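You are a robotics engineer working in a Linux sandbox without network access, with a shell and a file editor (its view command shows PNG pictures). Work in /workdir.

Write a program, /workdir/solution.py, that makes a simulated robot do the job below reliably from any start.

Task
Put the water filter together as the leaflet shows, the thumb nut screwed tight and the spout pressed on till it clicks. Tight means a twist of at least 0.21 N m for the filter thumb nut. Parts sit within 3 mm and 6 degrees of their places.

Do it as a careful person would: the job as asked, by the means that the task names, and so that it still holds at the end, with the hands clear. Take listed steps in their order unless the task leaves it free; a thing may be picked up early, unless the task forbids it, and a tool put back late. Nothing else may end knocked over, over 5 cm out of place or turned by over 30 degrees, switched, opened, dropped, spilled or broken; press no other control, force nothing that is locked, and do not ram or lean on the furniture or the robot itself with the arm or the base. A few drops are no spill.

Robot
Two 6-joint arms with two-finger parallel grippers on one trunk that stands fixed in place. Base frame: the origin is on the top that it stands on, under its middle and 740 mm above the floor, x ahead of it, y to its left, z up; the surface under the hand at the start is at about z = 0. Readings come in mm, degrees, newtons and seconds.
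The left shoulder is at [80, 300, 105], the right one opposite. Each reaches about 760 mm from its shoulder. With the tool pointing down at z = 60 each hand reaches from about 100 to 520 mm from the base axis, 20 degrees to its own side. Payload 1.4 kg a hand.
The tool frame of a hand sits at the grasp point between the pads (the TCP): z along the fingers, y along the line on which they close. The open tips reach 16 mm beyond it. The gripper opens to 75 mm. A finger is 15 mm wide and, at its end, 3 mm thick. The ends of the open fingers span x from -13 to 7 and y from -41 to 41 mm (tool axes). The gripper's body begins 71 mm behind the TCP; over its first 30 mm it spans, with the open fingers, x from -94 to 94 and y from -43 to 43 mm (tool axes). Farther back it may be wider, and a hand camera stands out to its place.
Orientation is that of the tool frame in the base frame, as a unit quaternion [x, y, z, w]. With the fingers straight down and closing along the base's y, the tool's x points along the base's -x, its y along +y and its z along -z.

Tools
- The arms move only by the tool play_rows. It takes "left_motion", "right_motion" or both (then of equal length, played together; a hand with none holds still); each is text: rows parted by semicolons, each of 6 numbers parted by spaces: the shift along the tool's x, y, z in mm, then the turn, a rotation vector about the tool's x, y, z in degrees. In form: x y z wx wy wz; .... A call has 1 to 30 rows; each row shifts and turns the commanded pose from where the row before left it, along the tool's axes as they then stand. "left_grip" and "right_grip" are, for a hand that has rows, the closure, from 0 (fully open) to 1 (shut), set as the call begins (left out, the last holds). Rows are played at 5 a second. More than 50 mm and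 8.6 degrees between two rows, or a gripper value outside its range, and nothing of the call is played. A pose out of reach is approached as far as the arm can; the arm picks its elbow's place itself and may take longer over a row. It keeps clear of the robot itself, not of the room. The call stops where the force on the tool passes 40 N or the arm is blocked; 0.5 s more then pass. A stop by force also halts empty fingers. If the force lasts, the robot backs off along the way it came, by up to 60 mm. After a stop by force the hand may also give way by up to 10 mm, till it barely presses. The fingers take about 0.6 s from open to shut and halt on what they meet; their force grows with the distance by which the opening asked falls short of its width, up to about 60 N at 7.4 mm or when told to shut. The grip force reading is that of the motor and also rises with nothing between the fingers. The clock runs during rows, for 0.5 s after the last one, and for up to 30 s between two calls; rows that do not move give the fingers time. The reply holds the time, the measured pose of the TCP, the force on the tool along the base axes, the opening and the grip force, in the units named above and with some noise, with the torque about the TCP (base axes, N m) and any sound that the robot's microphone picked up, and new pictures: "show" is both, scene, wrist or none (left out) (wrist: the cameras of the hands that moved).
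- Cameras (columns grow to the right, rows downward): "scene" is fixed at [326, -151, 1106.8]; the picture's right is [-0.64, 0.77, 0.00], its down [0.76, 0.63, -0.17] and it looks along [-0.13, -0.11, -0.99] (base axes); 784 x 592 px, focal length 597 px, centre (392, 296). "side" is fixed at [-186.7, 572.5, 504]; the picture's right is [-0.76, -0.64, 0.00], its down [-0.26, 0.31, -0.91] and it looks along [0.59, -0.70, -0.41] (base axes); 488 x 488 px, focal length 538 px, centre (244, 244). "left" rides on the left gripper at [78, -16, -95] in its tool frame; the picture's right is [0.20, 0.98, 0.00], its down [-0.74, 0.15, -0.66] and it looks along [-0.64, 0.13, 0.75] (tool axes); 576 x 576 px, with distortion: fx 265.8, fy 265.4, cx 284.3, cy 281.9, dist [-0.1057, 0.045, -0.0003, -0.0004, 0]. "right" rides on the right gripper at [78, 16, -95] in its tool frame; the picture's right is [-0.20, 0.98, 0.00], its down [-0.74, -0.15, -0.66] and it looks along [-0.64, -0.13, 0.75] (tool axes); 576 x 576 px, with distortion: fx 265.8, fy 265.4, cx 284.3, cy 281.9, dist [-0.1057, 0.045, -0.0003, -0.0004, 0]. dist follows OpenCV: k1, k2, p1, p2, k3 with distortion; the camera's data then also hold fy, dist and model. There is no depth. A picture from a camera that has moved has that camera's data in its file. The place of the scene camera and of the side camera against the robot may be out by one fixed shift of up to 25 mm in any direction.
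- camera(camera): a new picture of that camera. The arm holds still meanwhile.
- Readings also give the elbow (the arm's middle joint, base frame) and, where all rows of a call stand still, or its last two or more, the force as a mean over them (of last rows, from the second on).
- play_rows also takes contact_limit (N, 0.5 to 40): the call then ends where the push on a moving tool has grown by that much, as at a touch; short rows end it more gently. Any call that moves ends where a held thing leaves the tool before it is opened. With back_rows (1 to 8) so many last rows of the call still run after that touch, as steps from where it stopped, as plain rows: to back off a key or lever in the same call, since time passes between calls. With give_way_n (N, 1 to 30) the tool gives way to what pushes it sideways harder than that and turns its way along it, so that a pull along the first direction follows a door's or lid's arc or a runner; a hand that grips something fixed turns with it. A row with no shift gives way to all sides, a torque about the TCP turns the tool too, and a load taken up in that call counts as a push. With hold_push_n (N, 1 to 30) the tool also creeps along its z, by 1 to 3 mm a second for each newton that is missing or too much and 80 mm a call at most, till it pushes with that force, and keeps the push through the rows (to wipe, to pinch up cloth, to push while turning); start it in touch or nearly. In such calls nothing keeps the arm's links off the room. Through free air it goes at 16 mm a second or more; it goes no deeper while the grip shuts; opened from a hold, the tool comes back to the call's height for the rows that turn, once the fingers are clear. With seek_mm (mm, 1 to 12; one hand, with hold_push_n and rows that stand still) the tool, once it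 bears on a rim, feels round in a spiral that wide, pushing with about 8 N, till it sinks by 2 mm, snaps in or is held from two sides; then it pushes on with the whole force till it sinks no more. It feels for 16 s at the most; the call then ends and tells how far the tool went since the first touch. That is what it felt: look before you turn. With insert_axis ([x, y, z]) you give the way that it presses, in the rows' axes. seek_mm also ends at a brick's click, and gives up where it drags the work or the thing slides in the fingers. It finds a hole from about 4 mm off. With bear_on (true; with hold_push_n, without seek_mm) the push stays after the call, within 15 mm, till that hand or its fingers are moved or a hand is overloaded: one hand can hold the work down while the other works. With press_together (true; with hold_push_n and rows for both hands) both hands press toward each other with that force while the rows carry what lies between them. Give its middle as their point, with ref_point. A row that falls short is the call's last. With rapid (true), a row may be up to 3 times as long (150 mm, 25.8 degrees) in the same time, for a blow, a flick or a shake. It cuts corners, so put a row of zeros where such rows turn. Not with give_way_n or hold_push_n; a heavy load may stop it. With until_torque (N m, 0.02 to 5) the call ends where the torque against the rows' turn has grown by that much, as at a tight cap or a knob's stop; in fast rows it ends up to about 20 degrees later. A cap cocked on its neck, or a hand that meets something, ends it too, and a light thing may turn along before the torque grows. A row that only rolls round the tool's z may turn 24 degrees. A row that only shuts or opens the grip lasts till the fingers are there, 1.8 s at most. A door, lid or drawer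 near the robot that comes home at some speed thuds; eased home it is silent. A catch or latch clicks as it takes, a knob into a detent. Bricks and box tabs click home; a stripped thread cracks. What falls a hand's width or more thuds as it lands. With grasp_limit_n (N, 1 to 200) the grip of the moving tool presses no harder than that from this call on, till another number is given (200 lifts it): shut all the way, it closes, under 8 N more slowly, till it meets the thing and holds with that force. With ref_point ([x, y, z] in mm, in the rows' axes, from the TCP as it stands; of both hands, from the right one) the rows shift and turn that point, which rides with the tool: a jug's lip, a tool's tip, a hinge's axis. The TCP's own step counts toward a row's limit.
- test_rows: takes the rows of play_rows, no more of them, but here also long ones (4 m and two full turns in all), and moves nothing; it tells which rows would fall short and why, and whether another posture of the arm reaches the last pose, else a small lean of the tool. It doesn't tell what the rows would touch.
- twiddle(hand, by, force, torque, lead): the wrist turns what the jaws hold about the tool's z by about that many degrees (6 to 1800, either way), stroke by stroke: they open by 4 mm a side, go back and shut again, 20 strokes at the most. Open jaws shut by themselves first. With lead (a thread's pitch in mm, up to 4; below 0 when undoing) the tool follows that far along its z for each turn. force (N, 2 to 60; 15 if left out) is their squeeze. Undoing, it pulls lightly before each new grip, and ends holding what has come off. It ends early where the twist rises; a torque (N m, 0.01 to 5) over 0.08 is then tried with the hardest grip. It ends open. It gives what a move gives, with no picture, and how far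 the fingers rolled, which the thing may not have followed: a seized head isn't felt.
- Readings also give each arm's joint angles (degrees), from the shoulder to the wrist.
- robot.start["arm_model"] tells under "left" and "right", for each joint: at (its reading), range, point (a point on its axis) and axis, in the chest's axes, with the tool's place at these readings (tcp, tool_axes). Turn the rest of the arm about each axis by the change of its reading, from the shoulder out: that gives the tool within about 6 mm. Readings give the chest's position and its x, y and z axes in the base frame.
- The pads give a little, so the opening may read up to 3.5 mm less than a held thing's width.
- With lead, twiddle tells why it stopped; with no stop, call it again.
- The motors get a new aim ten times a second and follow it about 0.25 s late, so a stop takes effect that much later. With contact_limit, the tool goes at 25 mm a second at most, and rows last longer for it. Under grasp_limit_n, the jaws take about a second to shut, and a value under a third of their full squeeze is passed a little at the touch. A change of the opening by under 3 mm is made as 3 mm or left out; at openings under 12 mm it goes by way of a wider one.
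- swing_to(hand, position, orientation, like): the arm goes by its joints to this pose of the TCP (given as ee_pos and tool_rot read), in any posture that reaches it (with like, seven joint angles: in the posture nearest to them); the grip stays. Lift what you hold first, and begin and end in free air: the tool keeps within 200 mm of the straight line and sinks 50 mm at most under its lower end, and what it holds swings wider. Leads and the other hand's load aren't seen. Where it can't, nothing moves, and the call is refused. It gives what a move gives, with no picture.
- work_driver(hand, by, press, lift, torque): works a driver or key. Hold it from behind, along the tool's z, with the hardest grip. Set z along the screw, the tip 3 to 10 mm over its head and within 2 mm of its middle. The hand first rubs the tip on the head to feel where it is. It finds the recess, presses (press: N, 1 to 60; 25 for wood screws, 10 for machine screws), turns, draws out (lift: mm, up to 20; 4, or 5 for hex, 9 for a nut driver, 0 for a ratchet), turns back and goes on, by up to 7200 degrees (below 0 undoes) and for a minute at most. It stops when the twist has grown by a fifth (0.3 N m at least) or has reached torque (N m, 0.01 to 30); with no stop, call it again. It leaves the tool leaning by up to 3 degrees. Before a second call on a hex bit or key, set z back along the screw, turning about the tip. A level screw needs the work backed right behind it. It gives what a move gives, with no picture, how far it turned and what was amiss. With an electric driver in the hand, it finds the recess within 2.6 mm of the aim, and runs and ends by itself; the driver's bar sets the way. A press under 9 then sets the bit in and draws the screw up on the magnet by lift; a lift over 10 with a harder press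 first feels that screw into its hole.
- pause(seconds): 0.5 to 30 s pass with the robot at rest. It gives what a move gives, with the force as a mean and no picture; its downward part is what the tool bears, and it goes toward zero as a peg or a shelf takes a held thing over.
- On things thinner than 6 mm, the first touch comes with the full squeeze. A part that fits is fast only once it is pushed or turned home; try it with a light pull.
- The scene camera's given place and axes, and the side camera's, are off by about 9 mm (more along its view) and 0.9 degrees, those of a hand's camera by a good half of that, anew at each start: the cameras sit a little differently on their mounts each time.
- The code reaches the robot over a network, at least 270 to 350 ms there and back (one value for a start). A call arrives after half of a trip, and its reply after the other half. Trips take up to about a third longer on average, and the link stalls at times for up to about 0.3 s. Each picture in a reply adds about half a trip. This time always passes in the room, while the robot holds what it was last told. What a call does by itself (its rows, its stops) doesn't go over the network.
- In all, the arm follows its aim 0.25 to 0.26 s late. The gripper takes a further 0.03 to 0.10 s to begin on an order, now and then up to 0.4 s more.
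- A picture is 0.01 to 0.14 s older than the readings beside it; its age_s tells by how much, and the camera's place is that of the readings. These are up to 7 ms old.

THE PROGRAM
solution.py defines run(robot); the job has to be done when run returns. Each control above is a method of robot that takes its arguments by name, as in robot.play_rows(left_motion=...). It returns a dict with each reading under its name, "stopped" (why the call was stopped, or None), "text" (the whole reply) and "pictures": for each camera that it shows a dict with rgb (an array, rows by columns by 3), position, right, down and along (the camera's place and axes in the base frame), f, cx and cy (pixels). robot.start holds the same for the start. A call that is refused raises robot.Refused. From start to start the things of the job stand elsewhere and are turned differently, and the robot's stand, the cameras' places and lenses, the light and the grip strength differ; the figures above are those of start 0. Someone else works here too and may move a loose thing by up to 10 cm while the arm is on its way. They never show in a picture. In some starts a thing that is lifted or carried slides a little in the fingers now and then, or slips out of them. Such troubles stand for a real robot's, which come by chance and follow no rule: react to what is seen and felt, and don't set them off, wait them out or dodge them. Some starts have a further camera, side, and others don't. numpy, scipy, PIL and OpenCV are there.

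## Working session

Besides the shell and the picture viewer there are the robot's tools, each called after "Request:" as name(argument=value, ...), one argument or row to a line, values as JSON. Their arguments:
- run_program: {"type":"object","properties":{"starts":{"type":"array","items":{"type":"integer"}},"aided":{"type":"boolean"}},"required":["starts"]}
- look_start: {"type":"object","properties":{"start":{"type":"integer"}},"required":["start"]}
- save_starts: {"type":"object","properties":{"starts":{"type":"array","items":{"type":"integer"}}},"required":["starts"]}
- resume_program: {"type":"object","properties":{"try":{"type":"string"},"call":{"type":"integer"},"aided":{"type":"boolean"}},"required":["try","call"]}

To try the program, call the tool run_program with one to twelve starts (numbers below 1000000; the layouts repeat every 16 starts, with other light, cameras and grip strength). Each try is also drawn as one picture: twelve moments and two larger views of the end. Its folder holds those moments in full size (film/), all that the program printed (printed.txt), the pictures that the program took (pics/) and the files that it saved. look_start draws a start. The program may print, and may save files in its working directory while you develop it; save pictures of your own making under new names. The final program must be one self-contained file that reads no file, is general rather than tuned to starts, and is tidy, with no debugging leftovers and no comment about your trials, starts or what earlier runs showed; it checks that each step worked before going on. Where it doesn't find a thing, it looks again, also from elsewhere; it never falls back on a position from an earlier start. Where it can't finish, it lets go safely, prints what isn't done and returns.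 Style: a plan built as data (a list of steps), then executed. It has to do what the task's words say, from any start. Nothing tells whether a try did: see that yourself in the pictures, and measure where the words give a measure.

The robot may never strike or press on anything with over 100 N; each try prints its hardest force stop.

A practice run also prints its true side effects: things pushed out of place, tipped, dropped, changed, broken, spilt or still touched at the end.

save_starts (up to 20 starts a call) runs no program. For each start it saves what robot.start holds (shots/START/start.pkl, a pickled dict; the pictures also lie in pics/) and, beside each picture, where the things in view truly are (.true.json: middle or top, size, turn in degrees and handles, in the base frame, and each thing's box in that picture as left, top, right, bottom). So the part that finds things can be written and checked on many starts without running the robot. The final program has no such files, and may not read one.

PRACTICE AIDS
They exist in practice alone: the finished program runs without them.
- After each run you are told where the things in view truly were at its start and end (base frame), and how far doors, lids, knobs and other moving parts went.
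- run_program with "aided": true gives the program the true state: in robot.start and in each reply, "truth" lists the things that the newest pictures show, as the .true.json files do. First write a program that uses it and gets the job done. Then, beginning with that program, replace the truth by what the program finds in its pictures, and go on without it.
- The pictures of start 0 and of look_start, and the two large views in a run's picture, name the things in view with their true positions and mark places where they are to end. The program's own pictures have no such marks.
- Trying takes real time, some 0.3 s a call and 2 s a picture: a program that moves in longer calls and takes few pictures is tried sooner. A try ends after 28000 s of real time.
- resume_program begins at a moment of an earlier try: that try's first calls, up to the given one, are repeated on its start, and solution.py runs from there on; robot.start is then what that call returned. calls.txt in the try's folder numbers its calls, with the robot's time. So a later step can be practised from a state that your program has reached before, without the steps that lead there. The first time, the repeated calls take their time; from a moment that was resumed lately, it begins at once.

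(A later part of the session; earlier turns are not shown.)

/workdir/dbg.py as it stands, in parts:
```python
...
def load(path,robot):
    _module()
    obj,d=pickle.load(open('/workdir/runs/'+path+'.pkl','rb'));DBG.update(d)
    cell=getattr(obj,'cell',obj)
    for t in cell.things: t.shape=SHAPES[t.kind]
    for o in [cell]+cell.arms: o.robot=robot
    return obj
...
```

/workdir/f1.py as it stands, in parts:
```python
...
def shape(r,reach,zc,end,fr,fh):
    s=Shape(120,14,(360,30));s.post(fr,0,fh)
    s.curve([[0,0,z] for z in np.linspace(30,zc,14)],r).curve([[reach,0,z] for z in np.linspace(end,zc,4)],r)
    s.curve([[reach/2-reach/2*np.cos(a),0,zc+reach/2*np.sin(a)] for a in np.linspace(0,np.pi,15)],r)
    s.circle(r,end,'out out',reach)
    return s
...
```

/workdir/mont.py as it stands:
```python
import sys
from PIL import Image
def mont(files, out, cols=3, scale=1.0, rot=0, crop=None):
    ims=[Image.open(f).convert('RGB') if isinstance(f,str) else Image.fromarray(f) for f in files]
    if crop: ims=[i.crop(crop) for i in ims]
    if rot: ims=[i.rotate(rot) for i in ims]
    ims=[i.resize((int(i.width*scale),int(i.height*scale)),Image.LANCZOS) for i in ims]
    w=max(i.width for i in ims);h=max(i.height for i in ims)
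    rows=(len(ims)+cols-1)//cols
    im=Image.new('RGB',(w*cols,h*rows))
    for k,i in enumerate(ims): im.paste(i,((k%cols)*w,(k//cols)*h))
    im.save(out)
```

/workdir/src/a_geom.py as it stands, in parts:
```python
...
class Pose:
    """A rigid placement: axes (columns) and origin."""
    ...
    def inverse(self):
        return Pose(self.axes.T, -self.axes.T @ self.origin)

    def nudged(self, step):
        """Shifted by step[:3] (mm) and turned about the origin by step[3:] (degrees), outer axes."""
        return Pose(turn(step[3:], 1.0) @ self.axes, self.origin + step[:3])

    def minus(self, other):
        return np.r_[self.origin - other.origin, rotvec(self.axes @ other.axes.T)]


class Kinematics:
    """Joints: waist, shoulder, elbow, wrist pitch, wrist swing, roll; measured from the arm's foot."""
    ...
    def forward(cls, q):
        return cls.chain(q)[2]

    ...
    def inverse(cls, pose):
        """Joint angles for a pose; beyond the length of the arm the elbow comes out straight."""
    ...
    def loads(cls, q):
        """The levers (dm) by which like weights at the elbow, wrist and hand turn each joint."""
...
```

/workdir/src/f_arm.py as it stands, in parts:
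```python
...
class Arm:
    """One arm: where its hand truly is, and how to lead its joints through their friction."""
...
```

```bash
cd /workdir && cat mk.sh xf.py dbg.py jt.py t8.py crop.py
```

```text
#!/bin/bash
cd /workdir && cat src/*.py dbg.py $1 > solution.py && python3 -c "import ast;ast.parse(open('solution.py').read())"


LOAD,FROM,UPTO=None,0,16
def run(robot):
    robot=Spy(robot)
    job=load(LOAD,robot) if LOAD else Job(Cell(robot))
    t0=time.process_time()
    for k in range(FROM,UPTO):
        print('== step',k,PLAN[k][0],'call',DBG['calls'],'t %.0f'%(DBG.get('last') or {}).get('time',0),'cpu %.0f'%(time.process_time()-t0))
        try:
            carry_out(job,*PLAN[k])
        except (Trouble,robot.Refused) as e:
            print('STOPPED',repr(e)); save(job,'fail')
            with suppress(Trouble,robot.Refused): job.leave_off()
            return
        if k==0: report(job.cell)
        save(job,'p%d'%k)
    print('DONE t %.0f'%DBG['last']['time'])
    print('\n'*45)
# ---- development harness
import pickle, os, time
np.set_printoptions(suppress=True, linewidth=220, precision=1)
KIND={'filter base':'base','seal ring':'ring','strainer disc':'disc','filter sleeve':'sleeve','filter lid':'lid','filter thumb nut':'nut','filter spout':'spout','cartridge tray':'tray','housing tray':'tray'}
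DBG=dict(n=0,truth=[],calls=0)
def truth_pose(t):
    R=turn(EZ,t['yaw']);o=at_height(t['centre'],t['foot_top_z'][0])
    if t['name']=='filter base': o=o-R@[19.8,0,0]
    if t['name']=='filter spout': o=o-R@[17.7,0,0]
    return Pose(R,o)
def truth_of(thing):
    c=[t for t in DBG['truth'] if KIND.get(t['name'],t['name'])==thing.kind and 'foot_top_z' in t]
    return min(c,key=lambda t:np.linalg.norm(truth_pose(t).origin-thing.pose.origin)) if c else None
class Spy:
    def __init__(self,robot): DBG['truth']=robot.start.get('truth') or []; self.r=robot; self.start=robot.start; self.Refused=robot.Refused
    def __getattr__(self,k):
        if k.startswith('__') or k=='r': raise AttributeError(k)
        f=getattr(self.r,k)
        def g(**kw):
            rep=f(**kw);DBG['calls']+=1
            if rep.get('truth'):
                new=rep['truth'];names=[t['name'] for t in new]
                DBG['truth']=new+[t for t in DBG['truth'] if t['name'] not in names or ('disc' in t['name'] and names.count(t['name'])<3 and min(np.linalg.norm(np.subtract(t['centre'],u['centre'])) for u in new if 'disc' in u['name'])>3 )]
            odd=[str(v)[:150] for kk,v in rep.items() if k!='test_rows' and v and ('reach' in kk or 'sound' in kk or 'heard' in kk or kk=='stopped')]
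            if odd: print('  !',DBG['calls'],k,odd)
            DBG['last']=rep
            return rep
        return g
    def __getstate__(self): return {'x':1}
    def __setstate__(self,s): pass
def snap(cell,view,tag):
    im=(255*(view.rgb/255)**0.75).astype(np.uint8);im=cv2.resize(im,None,fx=2,fy=2,interpolation=cv2.INTER_CUBIC)
    for l in outlines(view,cell.things,cell.things):
        o,w=view.nearest_edges(l.pixels,l.along,l.normals,1,l.thing.shape.contrast)
        for p,g in zip(l.pixels,(w>.3)&(np.abs(o)<1)): cv2.circle(im,(int((p[0]+.25)*16),int((p[1]+.25)*16)),8,(0,255,0) if g else (255,0,255),-1,cv2.LINE_AA,3)
    if view.camera is not cell.scene: im=im[::-1,::-1]
    cv2.imwrite('o%03d_%s.jpg'%(DBG['n'],tag),im[...,::-1],[1,88]);DBG['n']+=1
_look=Cell.look
def look(self,arm,*a,**k):
    b=arm.pose;v=_look(self,arm,*a,**k)
    if not DBG.get("quiet"): print('   look',DBG['n'],'c%d'%DBG['calls'],arm.name[0],'jump',arm.pose.minus(b),' '.join('%s%.0f'%(t.kind[:2] if t.found else t.kind[:2].upper(),t.match*10) for t in self.things if t.shown>.25))
    pickle.dump((dict(rgb=v.rgb,f=v.focal[0],fy=v.focal[1],cx=v.centre[0]+.5,cy=v.centre[1]+.5,dist=v.radial),v.eye.axes,v.eye.origin,v.open>.5,[(t.kind,t.pose.axes,t.pose.origin,t.found) for t in self.things],DBG['truth']),open('v%03d.pkl'%DBG['n'],'wb'))
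    snap(self,v,arm.name[0]);return v
Cell.look=look
def report(cell,rel=None):
    out=[]
    for t in cell.things:
        tt=truth_of(t)
        if tt: out.append('%s%s'%(t.kind[:3],t.pose.origin-truth_pose(tt).origin))
    print('   est-true',' '.join(out))
def _module():
    import sys,types
    m=types.ModuleType('sol');m.__dict__.update({k:v for k,v in globals().items() if not k.startswith('__')});sys.modules['sol']=m
    for k,v in list(globals().items()):
        if isinstance(v,type) and v.__module__=='<run_path>': v.__module__='sol'
def save(obj,name):
    _module()
    pickle.dump((obj,dict(DBG,last=None)),open(name+'.pkl','wb'));print('saved',name,'at call',DBG['calls'])
def load(path,robot):
    _module()
    obj,d=pickle.load(open('/workdir/runs/'+path+'.pkl','rb'));DBG.update(d)
    cell=getattr(obj,'cell',obj)
    for t in cell.things: t.shape=SHAPES[t.kind]
    for o in [cell]+cell.arms: o.robot=robot
    return obj
def note(*a): print('  ',*a)
def note_offset(job,arm,tag=''):
    t=arm.held;b=job.base;cell=job.cell
    J=t.jacobian()[:3]-levered(b.jacobian(),t.pose.origin-b.pose.origin)[:3]
    R=turn(EZ,arm.q[0]).T
    print('   to',tag,'c%d'%DBG['calls'],np.round(R@(t.pose.origin-b.pose.origin),1),'sd',np.sqrt(np.diag(R@J@cell.belief.cover@J.T@R.T)),'tilt',R[:2,:2]@np.degrees(t.pose.axes[:2,2]),'F',R@arm.force)
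_send=Arm.send
def send(self,commands,*a,**k):
    ok=_send(self,commands,*a,**k)
    with open('joints.pkl','ab') as f: pickle.dump((self.name,DBG['calls'],ok,np.array(commands[-1]),self.q.copy(),self.force,self.torque),f)
    return ok
Arm.send=send
import pickle,sys,numpy as np
np.set_printoptions(suppress=True,linewidth=200)
f=open('runs/%s/joints.pkl'%sys.argv[1],'rb');lo,hi=int(sys.argv[2]),int(sys.argv[3]);last={}
try:
    while True:
        n,c,ok,cmd,q,F,T=pickle.load(f)[:7]
        if lo<=c<=hi and (n not in last or np.abs(cmd-last[n][0]).max()>.01): print(n[0],c,np.round(q,1),'dq',np.round(q-last[n][1],1) if n in last else '','e',np.round(cmd-q,2),F)
        last[n]=cmd,q
except EOFError: pass
from off import *
import sys
def errs(run):
    for f in sorted(glob.glob('runs/%s/v*.pkl'%run)):
        pic,ax,o,op,things,truth=pickle.load(open(f,'rb'))
        base=[Pose(a,p) for k,a,p,_ in things if k=='base']
        tb=[t for t in truth if t['name']=='filter base']
        if not base or not tb: continue
        base=base[0];tb=truth_pose(tb[0])
        for k,a,p,fd in things:
            if k in('base','ribs','tray'): continue
            d=p-base.origin
            if d[2]>160.5 and np.linalg.norm(d[:2])<15:
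                c=[t for t in truth if KIND.get(t['name'],t['name'])==k]
                H=SHAPES[k].height
                t=min(c,key=lambda t:np.linalg.norm(np.array(t['centre'])-p))
                mid=p+a[:,2]*H/2-base.origin;tm=np.array(t['centre'])-tb.origin
                R=turn(EZ,bearing(p-o)).T
                print(run[-7:],f[-7:-4],'%-8s'%k[:8],int(fd),'z %.0f'%d[2],'err',np.round(R@(mid-tm),1),'true',np.round(R@tm,1)[:2],'tilt',np.round(R[:2,:2]@np.degrees(a[:2,2]),1),'th %.1f'%(t['foot_top_z'][1]-t['foot_top_z'][0]))
for r in sys.argv[1:]: errs(r)
import sys,glob,cv2,numpy as np
def crops(items,out='v/a.png',box=(376,476,776,876),cols=4,scale=1.0):
    ims=[]
    for run,n in items:
        p=glob.glob('/workdir/runs/%s/o%03d_*.jpg'%(run,n))[0]
        im=cv2.imread(p)[box[1]:box[3],box[0]:box[2]]
        im=cv2.resize(im,None,fx=scale,fy=scale,interpolation=cv2.INTER_CUBIC if scale>1 else cv2.INTER_AREA)
        cv2.putText(im,'%s %d'%(run,n),(4,16),0,.5,(0,0,255),1);ims.append(im)
    while len(ims)%cols: ims.append(ims[0]*0)
    cv2.imwrite(out,np.vstack([np.hstack(ims[i:i+cols]) for i in range(0,len(ims),cols)]))
```

```bash
cd /workdir && cat t14.py; cat off.py; sed -n 1,60p b3.py
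```

```text
from b3 import *
import off
GAMMA[0]=1.5
cases=pickle.load(open('disc_cases.pkl','rb'))
def disc(inner=False,n=40,rt=22.,zt=6.85,rb=21.85,zb=.6,rs=22.1):
    s=copy(SHAPES['disc']);s.pieces=np.zeros((0,14))
    circ(s,rt,zt,'up out soft',n);circ(s,rb,zb,'out down',n);bar(s,rs,1,6,2)
    if inner: circ(s,19.26,6.63,'up in soft',24);circ(s,6.69,6.83,'up in soft',10)
    return s
def trial(name,shape,unmask,mix,sd=1.5,show=False):
    rng=np.random.default_rng(0);E=[];TONES[:]=mix
    for f,ca,co,ga,go,t in cases:
        pic,_,_,op,_,_=pickle.load(open(f,'rb'))
        b=Belief();cam=Frame(b,Pose(ca,co),np.zeros(6));v=View(pic,cam)
        if not unmask: v.open=op.astype(np.float32)
        h=Thing(b,'disc',Pose(ga,go),np.zeros(6),None,shape);h.doubted=True
        for k in range(3):
            s=np.array([sd,sd,sd,2,2,0]);h.put(Pose(ga,go).nudged(s*rng.normal(size=6)),s);absorb(b,v,[h],[h])
            ray=unit(go-co);e=h.pose([0,0,3.5])-t['centre'];side=unit(np.cross(ray,EZ))
            E.append([e@ray,e@side,e@np.cross(side,ray),h.found,h.match,np.degrees(np.arccos(h.pose.axes[2,2]))-t.get('tilt',0),np.sqrt(ray@b.cover[6:9,6:9]@ray)])
            if show and np.linalg.norm(e)>2: print(f,np.round(E[-1],2))
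    E=np.array(E);print(name,'mean',np.round(E.mean(0),2).tolist(),'sd',np.round(E.std(0),2).tolist(),'>2:',np.mean(np.linalg.norm(E[:,:3],axis=1)>2).round(3),flush=True)
T0=TONES.copy();T1=T0*[[.5],[1],[1.5]]
if __name__=='__main__':
    trial('inner masked',disc(True),False,T0)
    trial('inner open',disc(True),True,T0)
    trial('outer masked',disc(),False,T0)
    trial('outer open',disc(),True,T0)
    trial('outer open chroma',disc(),True,T1)
    trial('outer open chroma2',disc(),True,T0*[[.25],[1],[2]],show=True)
# offline access to the dev build:  from off import *
import runpy,glob,sys
_src=''.join(open(f).read() for f in sorted(glob.glob('/workdir/src/*.py')))+open('/workdir/dbg.py').read()
_n=__name__;__name__='<run_path>';exec(_src);__name__=_n
from mont import mont
from off import *
from dev import overlay
import sys
D0=dict(d_rt=21.7,d_zt=6.7,d_rb=21.7,d_zb=.3,d_ri=19.6,d_zi=6.7,d_rh=6.3,d_zh=6.7,
 t_r=3.2,t_z=164.,t_bar=3.75,t_jz=136.,s_r=5.6,s_z=133.5,s_bar=5.8,
 p_l=150.,p_w=100.,p_z=20.8,p_l0=147.,p_w0=97.5,p_z0=0.,p_x=19.8,c_r=34.6,c_z=32.2,c_ri=30.5,c_r0=34.6,c_z0=21.5,n_r=3.2,n_z=39.,w_r=9.6,w_z=26.2,
 l_rt=29.6,l_zt=16.,l_rb=29.6,l_zb=7.2,l_rs=29.6,l_rh=4.1,l_zh=16.,
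 u_rt=15.6,u_zt=18.2,u_rb=15.6,u_zb=4.3,u_rs=15.6,
 g_r=26.,g_z=2.,g_b=2.1,v_r=27.6,v_rt=27.6,v_zt=116.,v_rb=27.6,
 y_l=225.,y_w=265.8,y_z=17.6,y_l0=223.5,y_w0=264.,y_z0=0.)
for c in 'crm': D0.update({c+'c_rt':22.,c+'c_zt':30.,c+'c_rb':22.,c+'c_zb':0.,c+'c_rs':22.,c+'c_rh':6.1})
def circ(s,r,z,faces,n,x=0.,bar=0.):
    return s.curve([heading(a)*r/np.cos(np.pi/n)+[x,0,z] for a in np.linspace(0,360,n+1)],bar,faces)
def bar(s,r,lo,hi,n,x=0.): return s.curve([[x,0,z] for z in np.linspace(lo,hi,n+1)],r)
def shapes(D):
    globals().update(D);S={}
    def new(k):
        s=copy(SHAPES[k]);s.pieces=np.zeros((0,14));S[k]=s;return s
    s=new('disc');circ(s,d_rt,d_zt,'up out soft',28);circ(s,d_rb,d_zb,'out down',28);circ(s,d_ri,d_zi,'up in soft',24);circ(s,d_rh,d_zh,'up in soft',10)
    for c,k in zip('crm',('carbon','resin','mineral')):
        s=new(k+' cartridge');circ(s,D[c+'c_rt'],D[c+'c_zt'],'up out',28);circ(s,D[c+'c_rb'],D[c+'c_zb'],'out down',28);bar(s,D[c+'c_rs'],3,27,4);circ(s,D[c+'c_rh'],D[c+'c_zt'],'up up',10)
    s=new('lid');circ(s,l_rt,l_zt,'up out',36);circ(s,l_rb,l_zb,'out down',36);bar(s,l_rs,8,15,1);circ(s,l_rh,l_zh,'up up',10)
    s=new('nut');circ(s,u_rt,u_zt,'up out',20);circ(s,u_rb,u_zb,'out down',20);bar(s,u_rs,5,18,2)
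    s=new('ring');circ(s,g_r,g_z,None,33,bar=g_b)
    s=new('sleeve');bar(s,v_r,0,116,19);circ(s,v_rt,v_zt,None,35);circ(s,v_rb,0,'out out',35)
    s=new('tray');s.oblong(y_l,y_w,13,y_z,'in in',step=14.5).oblong(y_l0,y_w0,13,y_z0,'out out',step=14.5)
    s=new('base');s.oblong(p_l,p_w,26,p_z,'up out',p_x,8.5).oblong(p_l0,p_w0,26,p_z0,'out out',p_x,8.5)
    circ(s,c_r,c_z,'up out',36);circ(s,c_ri,c_z,'up up',36);circ(s,c_r0,c_z0,'out out',36);bar(s,c_r,22,32,2)
    bar(s,s_bar,28,132,17);circ(s,s_r,s_z,'up out soft',10);bar(s,t_bar,137,162,5);circ(s,t_r,t_z,'up out',10);circ(s,t_bar,t_jz,'out out',10)
    bar(s,n_r,27,38,2,72.);circ(s,n_r,n_z,'up out',10,72.);circ(s,w_r,w_z,'up up',12,72.)
    S['spout']=SHAPES['spout'];return S
SEAT=[22,29,59,66,96,103,26,136]
def build(f):
    pic,ax,o,op,things,truth=pickle.load(open(f,'rb'))
    pairs=[]
    for k,a,p,fd in things:
        c=[t for t in truth if KIND.get(t['name'],t['name'])==k and 'foot_top_z' in t]
        if k=='ribs' or not c: continue
        t=min(c,key=lambda t:np.linalg.norm(truth_pose(t).origin-p));tp=truth_pose(t)
        if np.linalg.norm(tp.origin-p)<22: pairs.append((k,Pose(a,p),fd,t,tp))
    near=[x for x in pairs if x[2] and x[0]!='spout' and np.linalg.norm(x[1].origin-o)>175]
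    if not near: return None
    off=np.median([x[4].origin-x[1].origin for x in near],0);off[2]=0
    b=Belief();cam=Frame(b,Pose(ax,o+off-[0,0,1.]),[1.5]*3+[.4]*3)
    v=View(pic,cam);v.open=op.astype(np.float32);del v.tones;T=[]
    for k,pose,fd,t,tp in pairs:
        H=SHAPES[k].height;pose=Pose(pose.axes,pose.origin+off);rest=min(abs(tp.origin[2]-z) for z in (0,6,13))<.6
        if k in('base','tray'):
            yaw=bearing(tp.axes[:,0]);yaw+=180*(abs(wrap(yaw-bearing(pose.axes[:,0])))>90);goal=Pose(turn(EZ,yaw),tp.origin*[1,1,0]);sd=lying(.35,.35)
        elif k=='spout': goal=pose;sd=lying(2,3)
        elif rest: goal=Pose(None,tp.origin);sd=lying(.35)
        else:
            goal=Pose(pose.axes,np.array(t['centre'])-pose.axes[:,2]*H/2);sd=[.35,.35,.35,1.5,1.5,0]
            if t.get('tilt',0)>6: continue
        th=Thing(b,k,goal,sd);th.t,th.est,th.was,th.rest=t,pose,fd,rest
        th.use=np.linalg.norm(goal.origin-pose.origin)<7 and np.linalg.norm(goal.origin-o)<480
        th.goal=goal;T.append(th)
    return dict(f=f,b=b,v=v,T=T,prior=b.cover.copy(),total=np.zeros(len(b.cover)))
def step(d,S,spreads):
    for t in d['T']: t.shape=S[t.kind]
```

```bash
cd /workdir && ls runs; ls runs/024_start7 | head -80; cat runs/024_start7/printed.txt | cut -c1-170 | sed -n 1,120p
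```

```text
002_start1
003_start3
004_start0
005_start15
007_start0
007_start7
007_start9
008_start1
008_start3
009_start1
009_start3
010_start0
011_start0
012_start0
013_start0
014_start0
015_start0
016_start0
017_start0
018_start0
019_start0
020_start0
021_start0
022_start1
022_start11
022_start15
022_start2
022_start3
022_start4
022_start6
022_start7
023_start0
023_start3
024_start3
024_start4
024_start5
024_start7
calls.txt
fail.pkl
film
film.png
joints.pkl
o000_l.jpg
o001_l.jpg
o002_l.jpg
o003_r.jpg
o004_r.jpg
o005_r.jpg
o006_l.jpg
o007_l.jpg
o008_l.jpg
o009_r.jpg
o010_r.jpg
o011_r.jpg
o012_l.jpg
o013_l.jpg
o014_r.jpg
o015_l.jpg
o016_l.jpg
o017_l.jpg
o018_l.jpg
o019_l.jpg
o020_l.jpg
o021_l.jpg
o022_l.jpg
o023_l.jpg
o024_l.jpg
o025_l.jpg
o026_l.jpg
o027_r.jpg
o028_r.jpg
o029_r.jpg
o030_r.jpg
o031_r.jpg
o032_r.jpg
o033_l.jpg
o034_l.jpg
o035_l.jpg
o036_l.jpg
o037_l.jpg
o038_l.jpg
o039_l.jpg
o040_l.jpg
o041_r.jpg
o042_r.jpg
o043_r.jpg
o044_r.jpg
o045_r.jpg
o046_r.jpg
o047_r.jpg
o048_r.jpg
o049_r.jpg
o050_r.jpg
o051_r.jpg
o052_r.jpg
o053_r.jpg
o054_r.jpg
o055_r.jpg
o056_r.jpg
o057_r.jpg
o058_r.jpg
o059_r.jpg
o060_r.jpg
o061_r.jpg
o062_r.jpg
o063_r.jpg
o064_r.jpg
o065_r.jpg
o066_r.jpg
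o067_l.jpg
o068_l.jpg
o069_l.jpg
o070_l.jpg
o071_l.jpg
o072_l.jpg
o073_l.jpg
o074_l.jpg
== step 0 find the parts call 0 t 0 cpu 0
   spotted tray 0.91 [290.5 351.4  -0. ] 84
   spotted tray 0.88 [ 315.1 -262.9    0. ] 91
   spotted base 0.73 [247.8  52.4   0. ] 78
   spotted mineral cartridge 0.96 [ 364.7 -196.2    6. ] 0
   spotted resin cartridge 0.95 [ 366.1 -333.5    6. ] -0
   spotted lid 0.95 [288.9 357.    6. ] 0
   spotted ring 0.94 [218.9 420.   13. ] 0
   spotted disc 0.87 [ 243.5 -197.4   13. ] -0
   spotted disc 0.85 [ 244.5 -265.6   13. ] -0
   spotted carbon cartridge 0.80 [ 364.6 -265.     6. ] 0
   spotted disc 0.80 [ 245.1 -334.6   13. ] -0
   spotted nut 0.77 [207.9 310.4   6. ] -0
   spotted sleeve 0.56 [395.8 417.6   6. ] 0
   look 0 c7 l jump [-1.1 -9.5  4.9 -2.3 -2.4  1.8] tr9 li9 ri9
   look 1 c10 l jump [ 1.2  0.5  1.2  0.3 -0.1 -0.2] tr10 li9 ri9 nu9 sl8
   look 2 c13 l jump [ 2.6  2.6  1.1  0.2 -0.2  0.1] tr9 ba8 li9 ri9 nu9 sl8
   look 3 c17 r jump [-5.6 -7.2  6.3 -0.1  1.3 -1.8] tr10 mi9 re10 di8 di9 ca10 di10
   look 4 c19 r jump [ 5.4  0.5 -2.1  0.3 -0.3  0.6] tr7 mi7 re9 di8 di9 ca8 di10
   look 5 c22 r jump [-0.5  1.2 -1.6 -0.3  0.  -0.3] tr6 mi6 re9 di10 di9 ca9 di9
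   look 6 c25 l jump [-0.1 -1.  -0.3 -0.2  0.  -0. ] tr10 li9 ri9 sl8
   look 7 c28 l jump [-0.2  0.7  0.   0.3  0.1  0.1] tr10 li10 ri9 nu9 sl7
   look 8 c31 l jump [ 0.2 -0.4  0.1 -0.   0.  -0.1] tr9 ba8 li9 ri8 nu8 sl7
   look 9 c36 r jump [-0.3  0.4 -0.2 -0.   0.1  0.1] tr7 mi9 re10 di8 di9 ca10 di10
   look 10 c38 r jump [ 0.3 -0.4 -0.1 -0.1 -0.2  0. ] tr8 mi7 re8 di8 di9 ca8 di10
   look 11 c41 r jump [-0.1  0.2 -0.5 -0.   0.  -0.1] tr8 mi6 re9 di10 di10 ca9 di9
   look 12 c46 l jump [ 0.1 -1.9 -0.6  0.2 -0.  -0.1] tr10 ba9
   spotted spout 0.58 [382.1 310.1   6. ] 173
   look 13 c49 l jump [-0.  -0.2 -0.3  0.1  0.1 -0.2] tr10 ba9 li10 ri9 sl9
   look 14 c53 r jump [-0.3  0.9 -3.2 -0.9 -0.6  0.1] ba8
   est-true tra[-2.4 -3.8  0. ] tra[-4.5 -1.1 -0.5] bas[-0.1 -5.  -0.1] min[-4.2 -2.6  0.3] res[-4.8 -3.  -0.1] lid[-2.7 -4.  -0.3] rin[-3.6 -3.8  0.3] dis[-4.5 -2.2  0.1
saved p0 at call 53
== step 1 fit the seal ring call 53 t 202 cpu 33
   choose ring left [  6.3   6.9   5.5   5.7 -15.4 -15.4 -15.4 -15.4]
   look 15 c57 l jump [-0.3 -0.   0.   0.   0.1 -0.1] tr9 li10 ri8 nu8 sl8
   look 16 c59 l jump [-0.9  0.2 -0.2  0.   0.1  0.1] tr10 ri8 nu7
   at [ 1.7 -0.1  0.4 -0.9  0.6  2.6]
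   gap 5.0
   look 17 c63 l jump [ 0.1 -0.3  0.  -0.1 -0.  -0.1] tr9 li10 ri9 nu9
   in hand [-0.2 -0.5 -1.1 -0.9 -0.6  3. ] [ 0.7 -0.1]
   look 18 c66 l jump [ 1.7 -0.5  0.1  0.1 -0.3 -0.2] ba8 ri10 di6
   to 170.0 c67 [ -0.3   1.5 169.3] sd [0.9 0.5 0.9] tilt [1.6 0.4] F [ 1.9 -0.4  2.7]
   look 19 c68 l jump [-0.5 -0.9 -0.4  0.1  0.1 -0.2] ba8 mi8 ri10 di6
   to 154.0 c69 [  0.3   1.2 154.3] sd [0.9 0.5 0.9] tilt [ 0.3 -1. ] F [ 2.7 -1.4  2. ]
   to 124.0 c70 [  0.9  -0.4 123.7] sd [1.  0.5 0.9] tilt [0.6 0.1] F [-0.9 -0.4  2.4]
   to 39.5 c71 [-0.  -0.5 39.1] sd [1.1 0.6 0.9] tilt [ 0.2 -0.7] F [ 1.6 -1.2  2.6]
   look 20 c74 l jump [-0.1 -0.3  0.   0.  -0.  -0.1] ba8 ri7 di8
   seat True [-2.   0.  22.7]
saved p1 at call 74
== step 2 fit the first strainer disc call 74 t 259 cpu 35
   choose disc left [ 8.   7.5  7.   6.3 -3.4  7.5  7.   5.4]
   look 21 c76 l jump [-0.7  1.1 -0.2  0.2  0.  -0.1] tr7 mi9 re10 di6 di9 di10
   look 22 c78 l jump [-0.9 -0.7  0.5 -0.2  0.1 -0.1] tr7 mi8 re10 di8 di8
   at [-0.1 -0.3  5.7 -0.4 -0.6 -1.7]
   gap 42.1
   look 23 c82 l jump [-1.   0.5 -1.   0.2  0.1 -0. ] tr7 mi8 re8 di7 di9 ca9
   in hand [ 1.2 -0.2  5.5 -0.3  1.5 -1.9] [-0.7  1.2]
   look 24 c84 l jump [-0.2 -0.2  0.  -0.   0.  -0. ] ba8 ri7 di7
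   to 170.0 c85 [ -6.5   0.2 168.7] sd [0.9 0.3 0.7] tilt [2.1 0. ] F [-1.  -1.1  1.3]
   look 25 c86 l jump [ 0.1 -0.1  0.1 -0.  -0.   0. ] ba8 ri7 di7
   to 169.0 c87 [ -1.5   0.1 169.7] sd [0.8 0.3 0.7] tilt [0.8 0.1] F [-2.7 -0.9 -2.2]
   to 154.0 c88 [  0.6   0.2 154.3] sd [0.9 0.3 0.7] tilt [1.1 0.1] F [ 0.1 -0.6  2.5]
   to 124.0 c89 [ -0.3   0.5 125. ] sd [0.9 0.3 0.7] tilt [-0.2  0.1] F [ 2.9 -0.1  2.2]
   to 78.5 c90 [-0.7  0.5 74.6] sd [1.  0.4 0.7] tilt [0.8 0.2] F [0.6 0.7 5.5]
   look 26 c93 l jump [ 0.1  0.5 -0.1  0.1  0.   0. ] ba8 ri7 di8
   seat True [ 0.2  0.  22. ]
saved p2 at call 93
== step 3 fit the carbon cartridge call 93 t 306 cpu 37
   choose carbon cartridge right [-16.7 -16.7 -16.7   6.5 -15.4   7.5   7.    6.5]
   look 27 c96 r jump [-0.8  0.9 -0.5 -0.1 -0.1  0.1] tr9 mi8 re9 ca9
   look 28 c98 r jump [-0.5 -0.1 -0.1 -0.1  0.  -0. ] tr9 mi8 re9 ca8
   at [-0.  -0.5  0.4  0.6  0.3 -2.9]
   gap 43.4
   look 29 c102 r jump [-0.1  0.2 -0.4  0.   0.  -0. ] tr9 mi8 re8 ca8
   in hand [-0.3 -0.1  0.1 -1.1  1.5 -2.7] [ 2.1 -0.3]
   look 30 c104 r jump [ 0.1 -0.2  0.4 -0.  -0.2 -0.1] ba8 ri6 di9 ca9 nu10
   to 170.0 c105 [ -1.3  -0.7 169. ] sd [0.6 0.4 0.6] tilt [0.5 0.1] F [2.6 0.2 2.1]
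   look 31 c106 r jump [-0.5  0.1 -0.1 -0.   0.   0.1] ba8 ri7 di8 ca8 nu10
   to 169.0 c107 [  1.7  -0.2 169.5] sd [0.5 0.4 0.4] tilt [-0.2  0.2] F [ 2.3 -0.1  2.1]
   to 154.0 c108 [  0.7  -0.6 153.7] sd [0.6 0.4 0.5] tilt [1.  0.2] F [2.9 0.4 2.8]
   to 124.0 c109 [  1.4  -1.  121.3] sd [0.7 0.4 0.6] tilt [0.3 0. ] F [ 6.9 -1.3  2.4]
   to 66.0 c110 [ 1.1 -1.3 67.8] sd [0.8 0.5 0.6] tilt [ 0.7 -0.4] F [ 1.  -0.4  1.4]
   look 32 c113 r jump [ 1.  -0.6  0.7  0.  -0.2 -0.1] ba8 ri8 di8 ca7 nu10 sp8
   seat True [-0.   0.3 28.9]
saved p3 at call 113
== step 4 fit the second strainer disc call 113 t 357 cpu 38
   choose disc left [-16.8 -16.8   7.    6.5  -4.    6.9   6.1   5.1]
   look 33 c118 l jump [ 0.5  0.3  0.6 -0.  -0.  -0. ] tr10 mi8 re9 di9 di9
   look 34 c120 l jump [-0.8 -0.2 -0.1  0.   0.  -0.1] tr10 mi8 di8 di8
   at [ 1.  -0.8 -1.4 -0.4  0.6  0.9]
  ! 122 play_rows ['stopped in row 3 (left hand): the held thing left the tool; the commanded pose is now the measured one']
fit the second strainer disc: the left arm was stopped (stopped in row 3 (left hand): the held thing left the tool; the commanded pose is now the measured one)
   choose disc left [-16.8 -16.7   7.    6.1  -4.    6.9   6.1   5.1]
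   look 35 c126 l jump [ 2.2  1.2  0.   0.1 -0.2  0.2] tr9 mi8 re10 di9 di9
   look 36 c128 l jump [ 0.  -0.1  0.8 -0.1 -0.   0. ] tr9 mi8 di7 di7
   at [-2.6 -1.9  3.  -0.7  0.5  2.2]
   gap 42.9
   look 37 c132 l jump [ 0.1  0.5 -0.6  0.1 -0.   0. ] tr9 mi8 re10 di7 di9
   in hand [0.5 0.3 0.2 0.9 1.8 2.4] [ 0.4 -2. ]
   look 38 c134 l jump [ 0.1 -0.5  0.3 -0.1 -0.   0. ] ba8 mi10 ri6 di8 di7 ca8
   to 170.0 c135 [  0.6   0.6 170.9] sd [1.1 0.3 0.5] tilt [-0.2  0.1] F [ 0.4 -0.5  1.9]
   look 39 c136 l jump [-0.1 -0.1  0.1 -0.   0.  -0. ] ba8 mi9 RI5 di9 di7 ca7
   to 154.0 c137 [  0.9   0.6 155.1] sd [1.  0.3 0.5] tilt [0.2 0.1] F [-0.9  0.1  1.7]
   to 124.0 c138 [  0.1   0.4 122.8] sd [1.  0.3 0.6] tilt [1.1 0.4] F [-0.2  0.6  2.3]
   to 72.0 c139 [ 0.5  0.6 71.3] sd [1.1 0.4 0.6] tilt [0.3 0.6] F [-0.1  0.1  2.2]
   look 40 c142 l jump [0.3 0.3 0.  0.1 0.  0.1] ba8 mi10 RI5 di8 ca6
   seat True [-0.6  0.2 58.8]
saved p4 at call 142
== step 5 fit the resin cartridge call 142 t 434 cpu 41
   choose resin cartridge right [-16.8 -16.8 -16.8 -16.8 -15.7   7.5   7.    6.5]
   look 41 c145 r jump [ 1.1  1.1  0.7  0.  -0.3  0.1] tr5 mi8 re8
   look 42 c147 r jump [-0.3 -0.1 -0.1 -0.   0.  -0. ] tr7 mi7 re8
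   at [ 0.7 -1.  -0.2  0.3 -0.1 -1.2]
   gap 43.7
   look 43 c151 r jump [ 0.3 -0.2  0.1 -0.  -0.1 -0. ] tr6 mi8 re9
   in hand [-1.3 -0.1 -0.2 -0.4  0.  -1.5] [-0.1 -0.2]
   look 44 c153 r jump [ 0.2 -0.3 -0.  -0.1 -0.1 -0. ] ba8 re8 ri8 di8 di8 ca8 nu10
   to 170.0 c154 [-11.2  -0.9 163.2] sd [0.6 0.4 0.6] tilt [2.3 1. ] F [2.9 0.9 9.5]
   look 45 c155 r jump [-0.5  0.4  0.6  0.1 -0.   0.2] ba8 re8 ri7 di7 di8 ca8 nu10 sp7
fit the resin cartridge: the base has been moved
```

```bash
cd /workdir && cat > j2.py <<'EOF'
from off import *
from scipy.optimize import least_squares
np.set_printoptions(precision=2)
def recs(run):
    f=open('runs/%s/joints.pkl'%run,'rb');R={'left':[],'right':[]};dead=set()
    try:
        while True:
            n,c,ok,cmd,q,F,T=pickle.load(f)[:7]
            R[n].append((c,ok,cmd,q,F))
    except EOFError: pass
    return R
def table(rs):
    out=[]
    for a,b in zip(rs,rs[1:]):
        if np.abs(a[2]-b[2]).max()>.01:
            out.append((b[0],b[2],b[3],b[3]-a[3],b[2]-a[2],b[4]))
    return out
def fit(T,rigid,grav,lb,const=False):
    cmd,q,dq,dc=(np.array([t[k] for t in T]) for k in (1,2,3,4))
    L=np.array([Kinematics.loads(x) for x in q]);P=[Kinematics.forward(x) for x in cmd]
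    use=(np.abs(dq)>.3)
    def model(p):
        X=Pose().nudged(p[:6]*rigid);c=np.array([Kinematics.inverse(X*x) for x in P]) if rigid else cmd
        e=c-q-p[6:12]*L*grav-p[24:30]*const
        return e,p[12:18]+p[18:24]*np.abs(L)*lb
    def res(p,first):
        e,b=model(p)
        r=(e-np.sign(dq)*b) if first else (np.abs(e)-b)
        return np.r_[(r*use).ravel(),p[:6]*.01,p[6:12]*.05,p[18:]*.05]
    p=np.r_[np.zeros(12),Arm.BAND,np.zeros(12)]
    for first in (1,0): p=least_squares(res,p,args=(first,),loss='cauchy',f_scale=.2).x
    e,b=model(p);r=np.abs(e)-b
    return p,np.array([np.percentile(np.abs(r[use[:,j],j]),[50,85]) for j in range(6)]).T
if __name__=='__main__':
  for run in ['023_start0','024_start7','024_start3']:
    R=recs(run)
    stop=min([int(l.split()[1]) for l in open('runs/%s/printed.txt'%run) if l.startswith('  !') and 'stopped' in l]+[999])
    for n in R:
        T=[t for t in table(R[n]) if t[0]<stop]
        if len(T)<20: continue
        print(run,n,len(T),stop)
        for name,a in (('const',(0,0,0,1)),('const+grav',(0,1,1,1)),('rigid',(1,0,0)),('rigid+grav',(1,1,0)),('all',(1,1,1))):
            p,r=fit(T,*a);print('  %-11s'%name,r[0],r[1])
        print('     rigid',p[:6],'grav',p[6:12],'band',p[12:18],'lb',p[18:24])
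EOF
OMP_NUM_THREADS=1 python3 j2.py
```

```text
023_start0 right 106 999
  const       [0.1  0.16 0.21 0.18 0.24 0.13] [0.18 0.39 0.41 0.42 0.45 0.3 ]
  const+grav  [0.1  0.11 0.18 0.17 0.2  0.13] [0.18 0.26 0.4  0.39 0.42 0.31]
  rigid       [0.07 0.18 0.16 0.19 0.14 0.17] [0.17 0.37 0.34 0.39 0.27 0.35]
  rigid+grav  [0.09 0.16 0.16 0.17 0.13 0.13] [0.18 0.35 0.37 0.39 0.29 0.33]
  all         [0.08 0.11 0.17 0.17 0.13 0.12] [0.19 0.26 0.36 0.38 0.28 0.3 ]
     rigid [ 0.06 -0.6  -0.85 -0.07  0.23 -0.09] grav [-0.   -0.02 -0.03 -0.14 -0.49  0.51] band [0.49 0.58 0.36 1.16 0.69 0.87] lb [-0.    0.1   0.13  0.35  2.07 -0.05]
024_start7 left 45 122
  const       [0.16 0.23 0.11 0.13 0.12 0.26] [0.32 0.52 0.39 0.27 0.28 0.49]
  const+grav  [0.16 0.1  0.11 0.13 0.1  0.25] [0.32 0.32 0.4  0.26 0.25 0.49]
  rigid       [0.11 0.24 0.11 0.13 0.11 0.17] [0.19 0.44 0.41 0.29 0.25 0.48]
  rigid+grav  [0.09 0.21 0.11 0.13 0.1  0.17] [0.22 0.73 0.4  0.25 0.23 0.46]
  all         [0.09 0.12 0.1  0.13 0.11 0.16] [0.22 0.3  0.41 0.22 0.22 0.48]
     rigid [0.5  0.02 0.19 0.03 0.2  0.03] grav [ 0.    0.02 -0.03  0.01  0.84 -0.47] band [0.43 0.38 1.16 1.35 1.07 0.79] lb [-0.    0.14 -0.03 -0.19  1.41  0.59]
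024_start7 right 28 122
  const       [0.12 0.1  0.14 0.11 0.1  0.12] [0.21 0.37 0.34 0.34 0.3  0.32]
  const+grav  [0.12 0.11 0.13 0.08 0.13 0.12] [0.21 0.31 0.38 0.33 0.26 0.32]
  rigid       [0.14 0.15 0.17 0.15 0.16 0.09] [0.21 0.37 0.39 0.39 0.31 0.35]
  rigid+grav  [0.12 0.1  0.14 0.11 0.15 0.1 ] [0.25 0.43 0.39 0.34 0.26 0.34]
  all         [0.13 0.13 0.11 0.08 0.1  0.1 ] [0.24 0.28 0.39 0.34 0.29 0.36]
     rigid [-0.01 -0.81  0.25 -0.07  0.04  0.15] grav [ 0.   -0.06 -0.   -0.09 -0.83 -0.16] band [ 0.4   0.24 -0.92  0.96  0.65  0.68] lb [0.   0.17 0.36 0.55 3.18 0.14]
024_start3 left 101 999
  const       [0.17 0.3  0.34 0.41 0.18 0.15] [0.35 0.98 0.75 0.72 0.35 0.4 ]
  const+grav  [0.17 0.19 0.34 0.24 0.13 0.14] [0.35 0.46 0.8  0.51 0.38 0.4 ]
  rigid       [0.12 0.37 0.28 0.37 0.18 0.17] [0.31 0.76 0.68 0.84 0.33 0.41]
  rigid+grav  [0.12 0.33 0.29 0.3  0.14 0.17] [0.32 0.69 0.59 0.58 0.37 0.44]
  all         [0.13 0.19 0.25 0.3  0.11 0.15] [0.32 0.38 0.64 0.58 0.39 0.48]
     rigid [ 0.65 -0.7   0.96  0.07 -0.01 -0.23] grav [ 0.   -0.08 -0.02 -0.57 -0.06 -6.04] band [0.38 0.4  0.58 0.38 0.67 0.88] lb [-0.    0.17  0.1   1.17  1.62  4.09]
024_start3 right 48 999
  const       [0.13 0.21 0.17 0.17 0.13 0.1 ] [0.18 0.76 0.43 0.5  0.34 0.4 ]
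  const+grav  [0.13 0.14 0.13 0.14 0.1  0.1 ] [0.18 0.37 0.41 0.45 0.33 0.4 ]
  rigid       [0.12 0.18 0.18 0.23 0.13 0.13] [0.26 0.82 0.41 0.52 0.35 0.31]
  rigid+grav  [0.1  0.16 0.18 0.2  0.11 0.11] [0.17 0.6  0.38 0.52 0.31 0.37]
  all         [0.1  0.14 0.15 0.16 0.13 0.11] [0.19 0.43 0.38 0.45 0.33 0.34]
     rigid [-0.4  -0.1  -0.49 -0.12  0.03 -0.02] grav [-0.   -0.03 -0.03 -0.52 -0.43 -0.66] band [ 0.33  0.28 -0.62  0.88  0.8   0.72] lb [0.   0.17 0.36 1.16 0.05 0.54]
```

```bash
cd /workdir && cat > j3.py <<'EOF'
from j2 import *
R=recs('024_start7')
print([l[:90] for l in open('runs/024_start7/printed.txt') if l.startswith('  !')])
T=[t for t in table(R['right']) if 122<t[0]<205]
p,r=fit(T,1,0,1);print(len(T),p[:6],r)
last=[x for x in R['right'] if x[0]<122][-1]
X=Kinematics.forward(last[3])*Kinematics.forward(last[2]).inverse();print('if reset:',X.minus(Pose()))
EOF
OMP_NUM_THREADS=1 python3 j3.py; sed -n 120,200p runs/024_start7/printed.txt | grep -v look | cut -c1-150 | head -40
```

```text
["  ! 122 play_rows ['stopped in row 3 (left hand): the held thing left the tool; the comman", "  ! 198 play_rows ['thud']\n"]
34 [ 6.01 -9.31  0.54 -1.16 -0.54  0.04] [[0.1  0.16 0.24 0.23 0.11 0.16]
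 [0.25 0.53 0.65 0.5  0.33 0.25]]
if reset: [  6.58 -10.12  -0.03  -1.19  -0.96   0.13]
fit the resin cartridge: the base has been moved
fit the resin cartridge: the resin cartridge cannot be fitted as it is held
   choose resin cartridge right [-16.8 -16.8 -16.8 -16.8 -15.9   7.5   7.    6.5]
   at [ 0.1 -0.3  1.   0.4 -1.7 -0.8]
   gap 43.7
   in hand [ 0.3 -0.   0.4 -0.3  2.  -0.8] [-0.4 -0.3]
   to 170.0 c174 [ -3.4  -0.9 159.2] sd [0.6 0.4 0.5] tilt [1.5 0.8] F [ 2.4 -0.1  2.1]
   to 169.0 c176 [ -1.3  -0.6 167.4] sd [0.6 0.3 0.5] tilt [0.1 0.8] F [-6.9 -0.2 -4.4]
   to 154.0 c177 [ -2.4  -0.9 147.9] sd [0.6 0.4 0.5] tilt [1.8 0.8] F [4.2 0.4 3.8]
   to 124.0 c178 [  0.3  -0.  129.2] sd [0.6 0.4 0.6] tilt [-0.2  0.4] F [ 5.5 -0.6  2.3]
   to 67.0 c179 [ 0.1 -1.3 65.8] sd [0.7 0.5 0.6] tilt [1.3 0.3] F [ 0.9 -0.4  8.8]
   seat True [-0.3  0.2 66.3]
saved p5 at call 182
== step 6 fit the third strainer disc call 182 t 539 cpu 44
   choose disc right [-16.8 -16.8 -16.8  -1.2  -4.    6.9   5.8   5.1]
   at [ 2.6 -1.2  2.3 -0.  -0.6 -1. ]
   gap 43.4
   in hand [ 3.7  0.   1.2 -0.5  1.3 -0.9] [-2.2 -0.9]
   to 170.0 c195 [ -7.5   1.  160.6] sd [0.8 0.5 0.6] tilt [ 3.3 -0.3] F [4.1 1.6 4.3]
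   slid? False 0.45161290322580644
   slid? True 0.7010326046679014
   to 169.0 c197 [-113.3   -1.8   92.1] sd [0.8 0.5 0.9] tilt [1.2 1.3] F [-1.1 -1.4  0.8]
  ! 198 play_rows ['thud']
   seat False [-0. -0. 96.]
   scan 0.0963268282290187 [-1.4  0.7 96. ]
saved p6 at call 202
== step 7 fit the mineral cartridge call 202 t 592 cpu 47
   choose mineral cartridge right [-16.8 -16.8   7.    6.5 -16.1   7.5   7.    6.5]
   at [-0.4 -0.9  0.5  0.4 -1.   3.4]
   gap 43.7
   in hand [-0.3  0.3  1.   1.1  2.2  3.9] [ 0.  -0.7]
   to 170.0 c214 [ -2.2  -0.3 158.5] sd [0.6 0.5 0.5] tilt [1.3 0.4] F [ 2.7 -0.5  1.4]
   to 169.0 c216 [  0.5  -0.2 169.6] sd [0.5 0.4 0.4] tilt [-0.5  0.9] F [-2.1  0.5 -3.4]
   to 154.0 c217 [ -2.4  -0.2 152.1] sd [0.6 0.4 0.5] tilt [1.3 0.9] F [ 2.2 -0.9  2.3]
   to 124.0 c218 [ -0.   -0.7 122.9] sd [0.6 0.4 0.5] tilt [2.2 0.8] F [5.7 0.7 1.5]
   to 104.0 c219 [  0.8  -0.4 106.1] sd [0.6 0.5 0.6] tilt [0.  0.7] F [ 5.6 -0.7  2.2]
   seat True [ -1.    0.2 101.5]
saved p7 at call 222
== step 8 fit the sleeve call 222 t 641 cpu 49
   choose sleeve left [  2.3   7.5   7.    6.5 -16.1 -16.1 -16.1 -16.1]
```

```bash
cd /workdir && cat > j4.py <<'EOF'
from j2 import *
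RUNS=['023_start0','023_start3','024_start7','024_start3','024_start4','024_start5']
ALL=[]
for run in RUNS:
    R=recs(run)
    stop=min([int(l.split()[1]) for l in open('runs/%s/printed.txt'%run) if l.startswith('  !') and 'stopped' in l]+[999])
    for n in R:
        T=[t for t in table(R[n]) if t[0]<stop and np.linalg.norm(t[5])<8]
        if len(T)>15: ALL.append((run,n,T))
cmd,q,dq,dc=(np.array([t[k] for _,_,T in ALL for t in T]) for k in (1,2,3,4))
grp=np.array([i for i,(_,_,T) in enumerate(ALL) for t in T])
L=np.array([Kinematics.loads(x) for x in q]);e=cmd-q
for j in range(6):
    u=(np.abs(dq[:,j])>.3)&(np.abs(e[:,j])>.15);s=np.sign(e[u,j]);l=L[u,j]
    big=np.abs(dq[u,j])>8; opp=(np.sign(dq[u,j])!=s)*1.
    A=np.c_[s,s*np.abs(l),l,np.ones(u.sum()),s*big,s*opp]
    p=least_squares(lambda p:np.r_[A@p-e[u,j],p*.01],np.zeros(A.shape[1]),loss='cauchy',f_scale=.2).x
    r=e[u,j]-A@p
    print(j,u.sum(),'load range',np.percentile(np.abs(l),[5,95]),'p',p,'res',np.percentile(np.abs(r),[50,85]),'opp %.2f'%opp.mean(),'per run',np.array([np.median((r*s)[grp[u]==g]) for g in range(len(ALL))]))
    rs=r*s;rr=rs-np.array([np.median(rs[grp[u]==g]) for g in range(len(ALL))])[grp[u]];rr=np.clip(rr,-.5,.5)
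    print('     autocorr band %.2f offset %.2f'%(np.corrcoef(rr[1:],rr[:-1])[0,1],np.corrcoef((rr*s)[1:],(rr*s)[:-1])[0,1]),'sd %.2f'%rr.std(), 'by |dq|',[ (lo,round(float(np.median(rr[(np.abs(dq[u,j])>lo)&(np.abs(dq[u,j])<hi)])),2)) for lo,hi in ((.3,.8),(.8,2),(2,5),(5,12),(12,200))])
EOF
OMP_NUM_THREADS=1 python3 j4.py
```

```text
0 226 load range [0. 0.] p [ 0.48 -0.   -0.    0.08  0.01 -0.22] res [0.14 0.3 ] opp 0.09 per run [ 0.06 -0.05  0.06 -0.01  0.04 -0.09  0.01 -0.1 ]
     autocorr band 0.17 offset 0.24 sd 0.20 by |dq| [(0.3, 0.02), (0.8, 0.01), (2, -0.18), (5, -0.02), (12, 0.0)]
1 384 load range [0.58 8.7 ] p [ 0.38  0.14 -0.04 -0.03  0.03 -0.13] res [0.16 0.4 ] opp 0.02 per run [-0.06 -0.03 -0.01  0.    0.1   0.02  0.02 -0.03]
     autocorr band 0.02 offset 0.44 sd 0.25 by |dq| [(0.3, -0.1), (0.8, 0.0), (2, 0.03), (5, 0.02), (12, -0.02)]
2 452 load range [4.79 5.64] p [ 0.33  0.14 -0.12  0.44  0.1  -0.27] res [0.22 0.59] opp 0.01 per run [-0.12  0.19 -0.11 -0.09  0.27  0.05  0.05  0.14]
     autocorr band 0.02 offset 0.39 sd 0.29 by |dq| [(0.3, 0.01), (0.8, -0.01), (2, -0.02), (5, 0.01), (12, -0.03)]
3 459 load range [0.19 0.83] p [ 1.11  0.08 -1.08  0.33  0.09  0.06] res [0.24 0.5 ] opp 0.03 per run [-0.01 -0.15  0.04 -0.11 -0.1   0.23  0.13 -0.01]
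     autocorr band 0.09 offset 0.46 sd 0.30 by |dq| [(0.3, -0.14), (0.8, 0.12), (2, 0.05), (5, -0.06), (12, 0.03)]
4 224 load range [0.   0.11] p [ 0.78  1.61  0.45 -0.01  0.1  -0.15] res [0.17 0.37] opp 0.07 per run [-0.1  -0.15  0.15 -0.01 -0.09  0.05 -0.06  0.14]
     autocorr band 0.08 offset 0.11 sd 0.23 by |dq| [(0.3, 0.01), (0.8, 0.0), (2, -0.02), (5, 0.1), (12, -0.07)]
5 328 load range [0.   0.02] p [ 0.81 -0.69 -0.38 -0.05  0.15 -0.34] res [0.19 0.42] opp 0.03 per run [ 0.05  0.11 -0.07 -0.16  0.11 -0.07  0.02 -0.2 ]
     autocorr band 0.04 offset 0.09 sd 0.25 by |dq| [(0.3, -0.0), (0.8, -0.01), (2, -0.01), (5, -0.07), (12, 0.08)]
```

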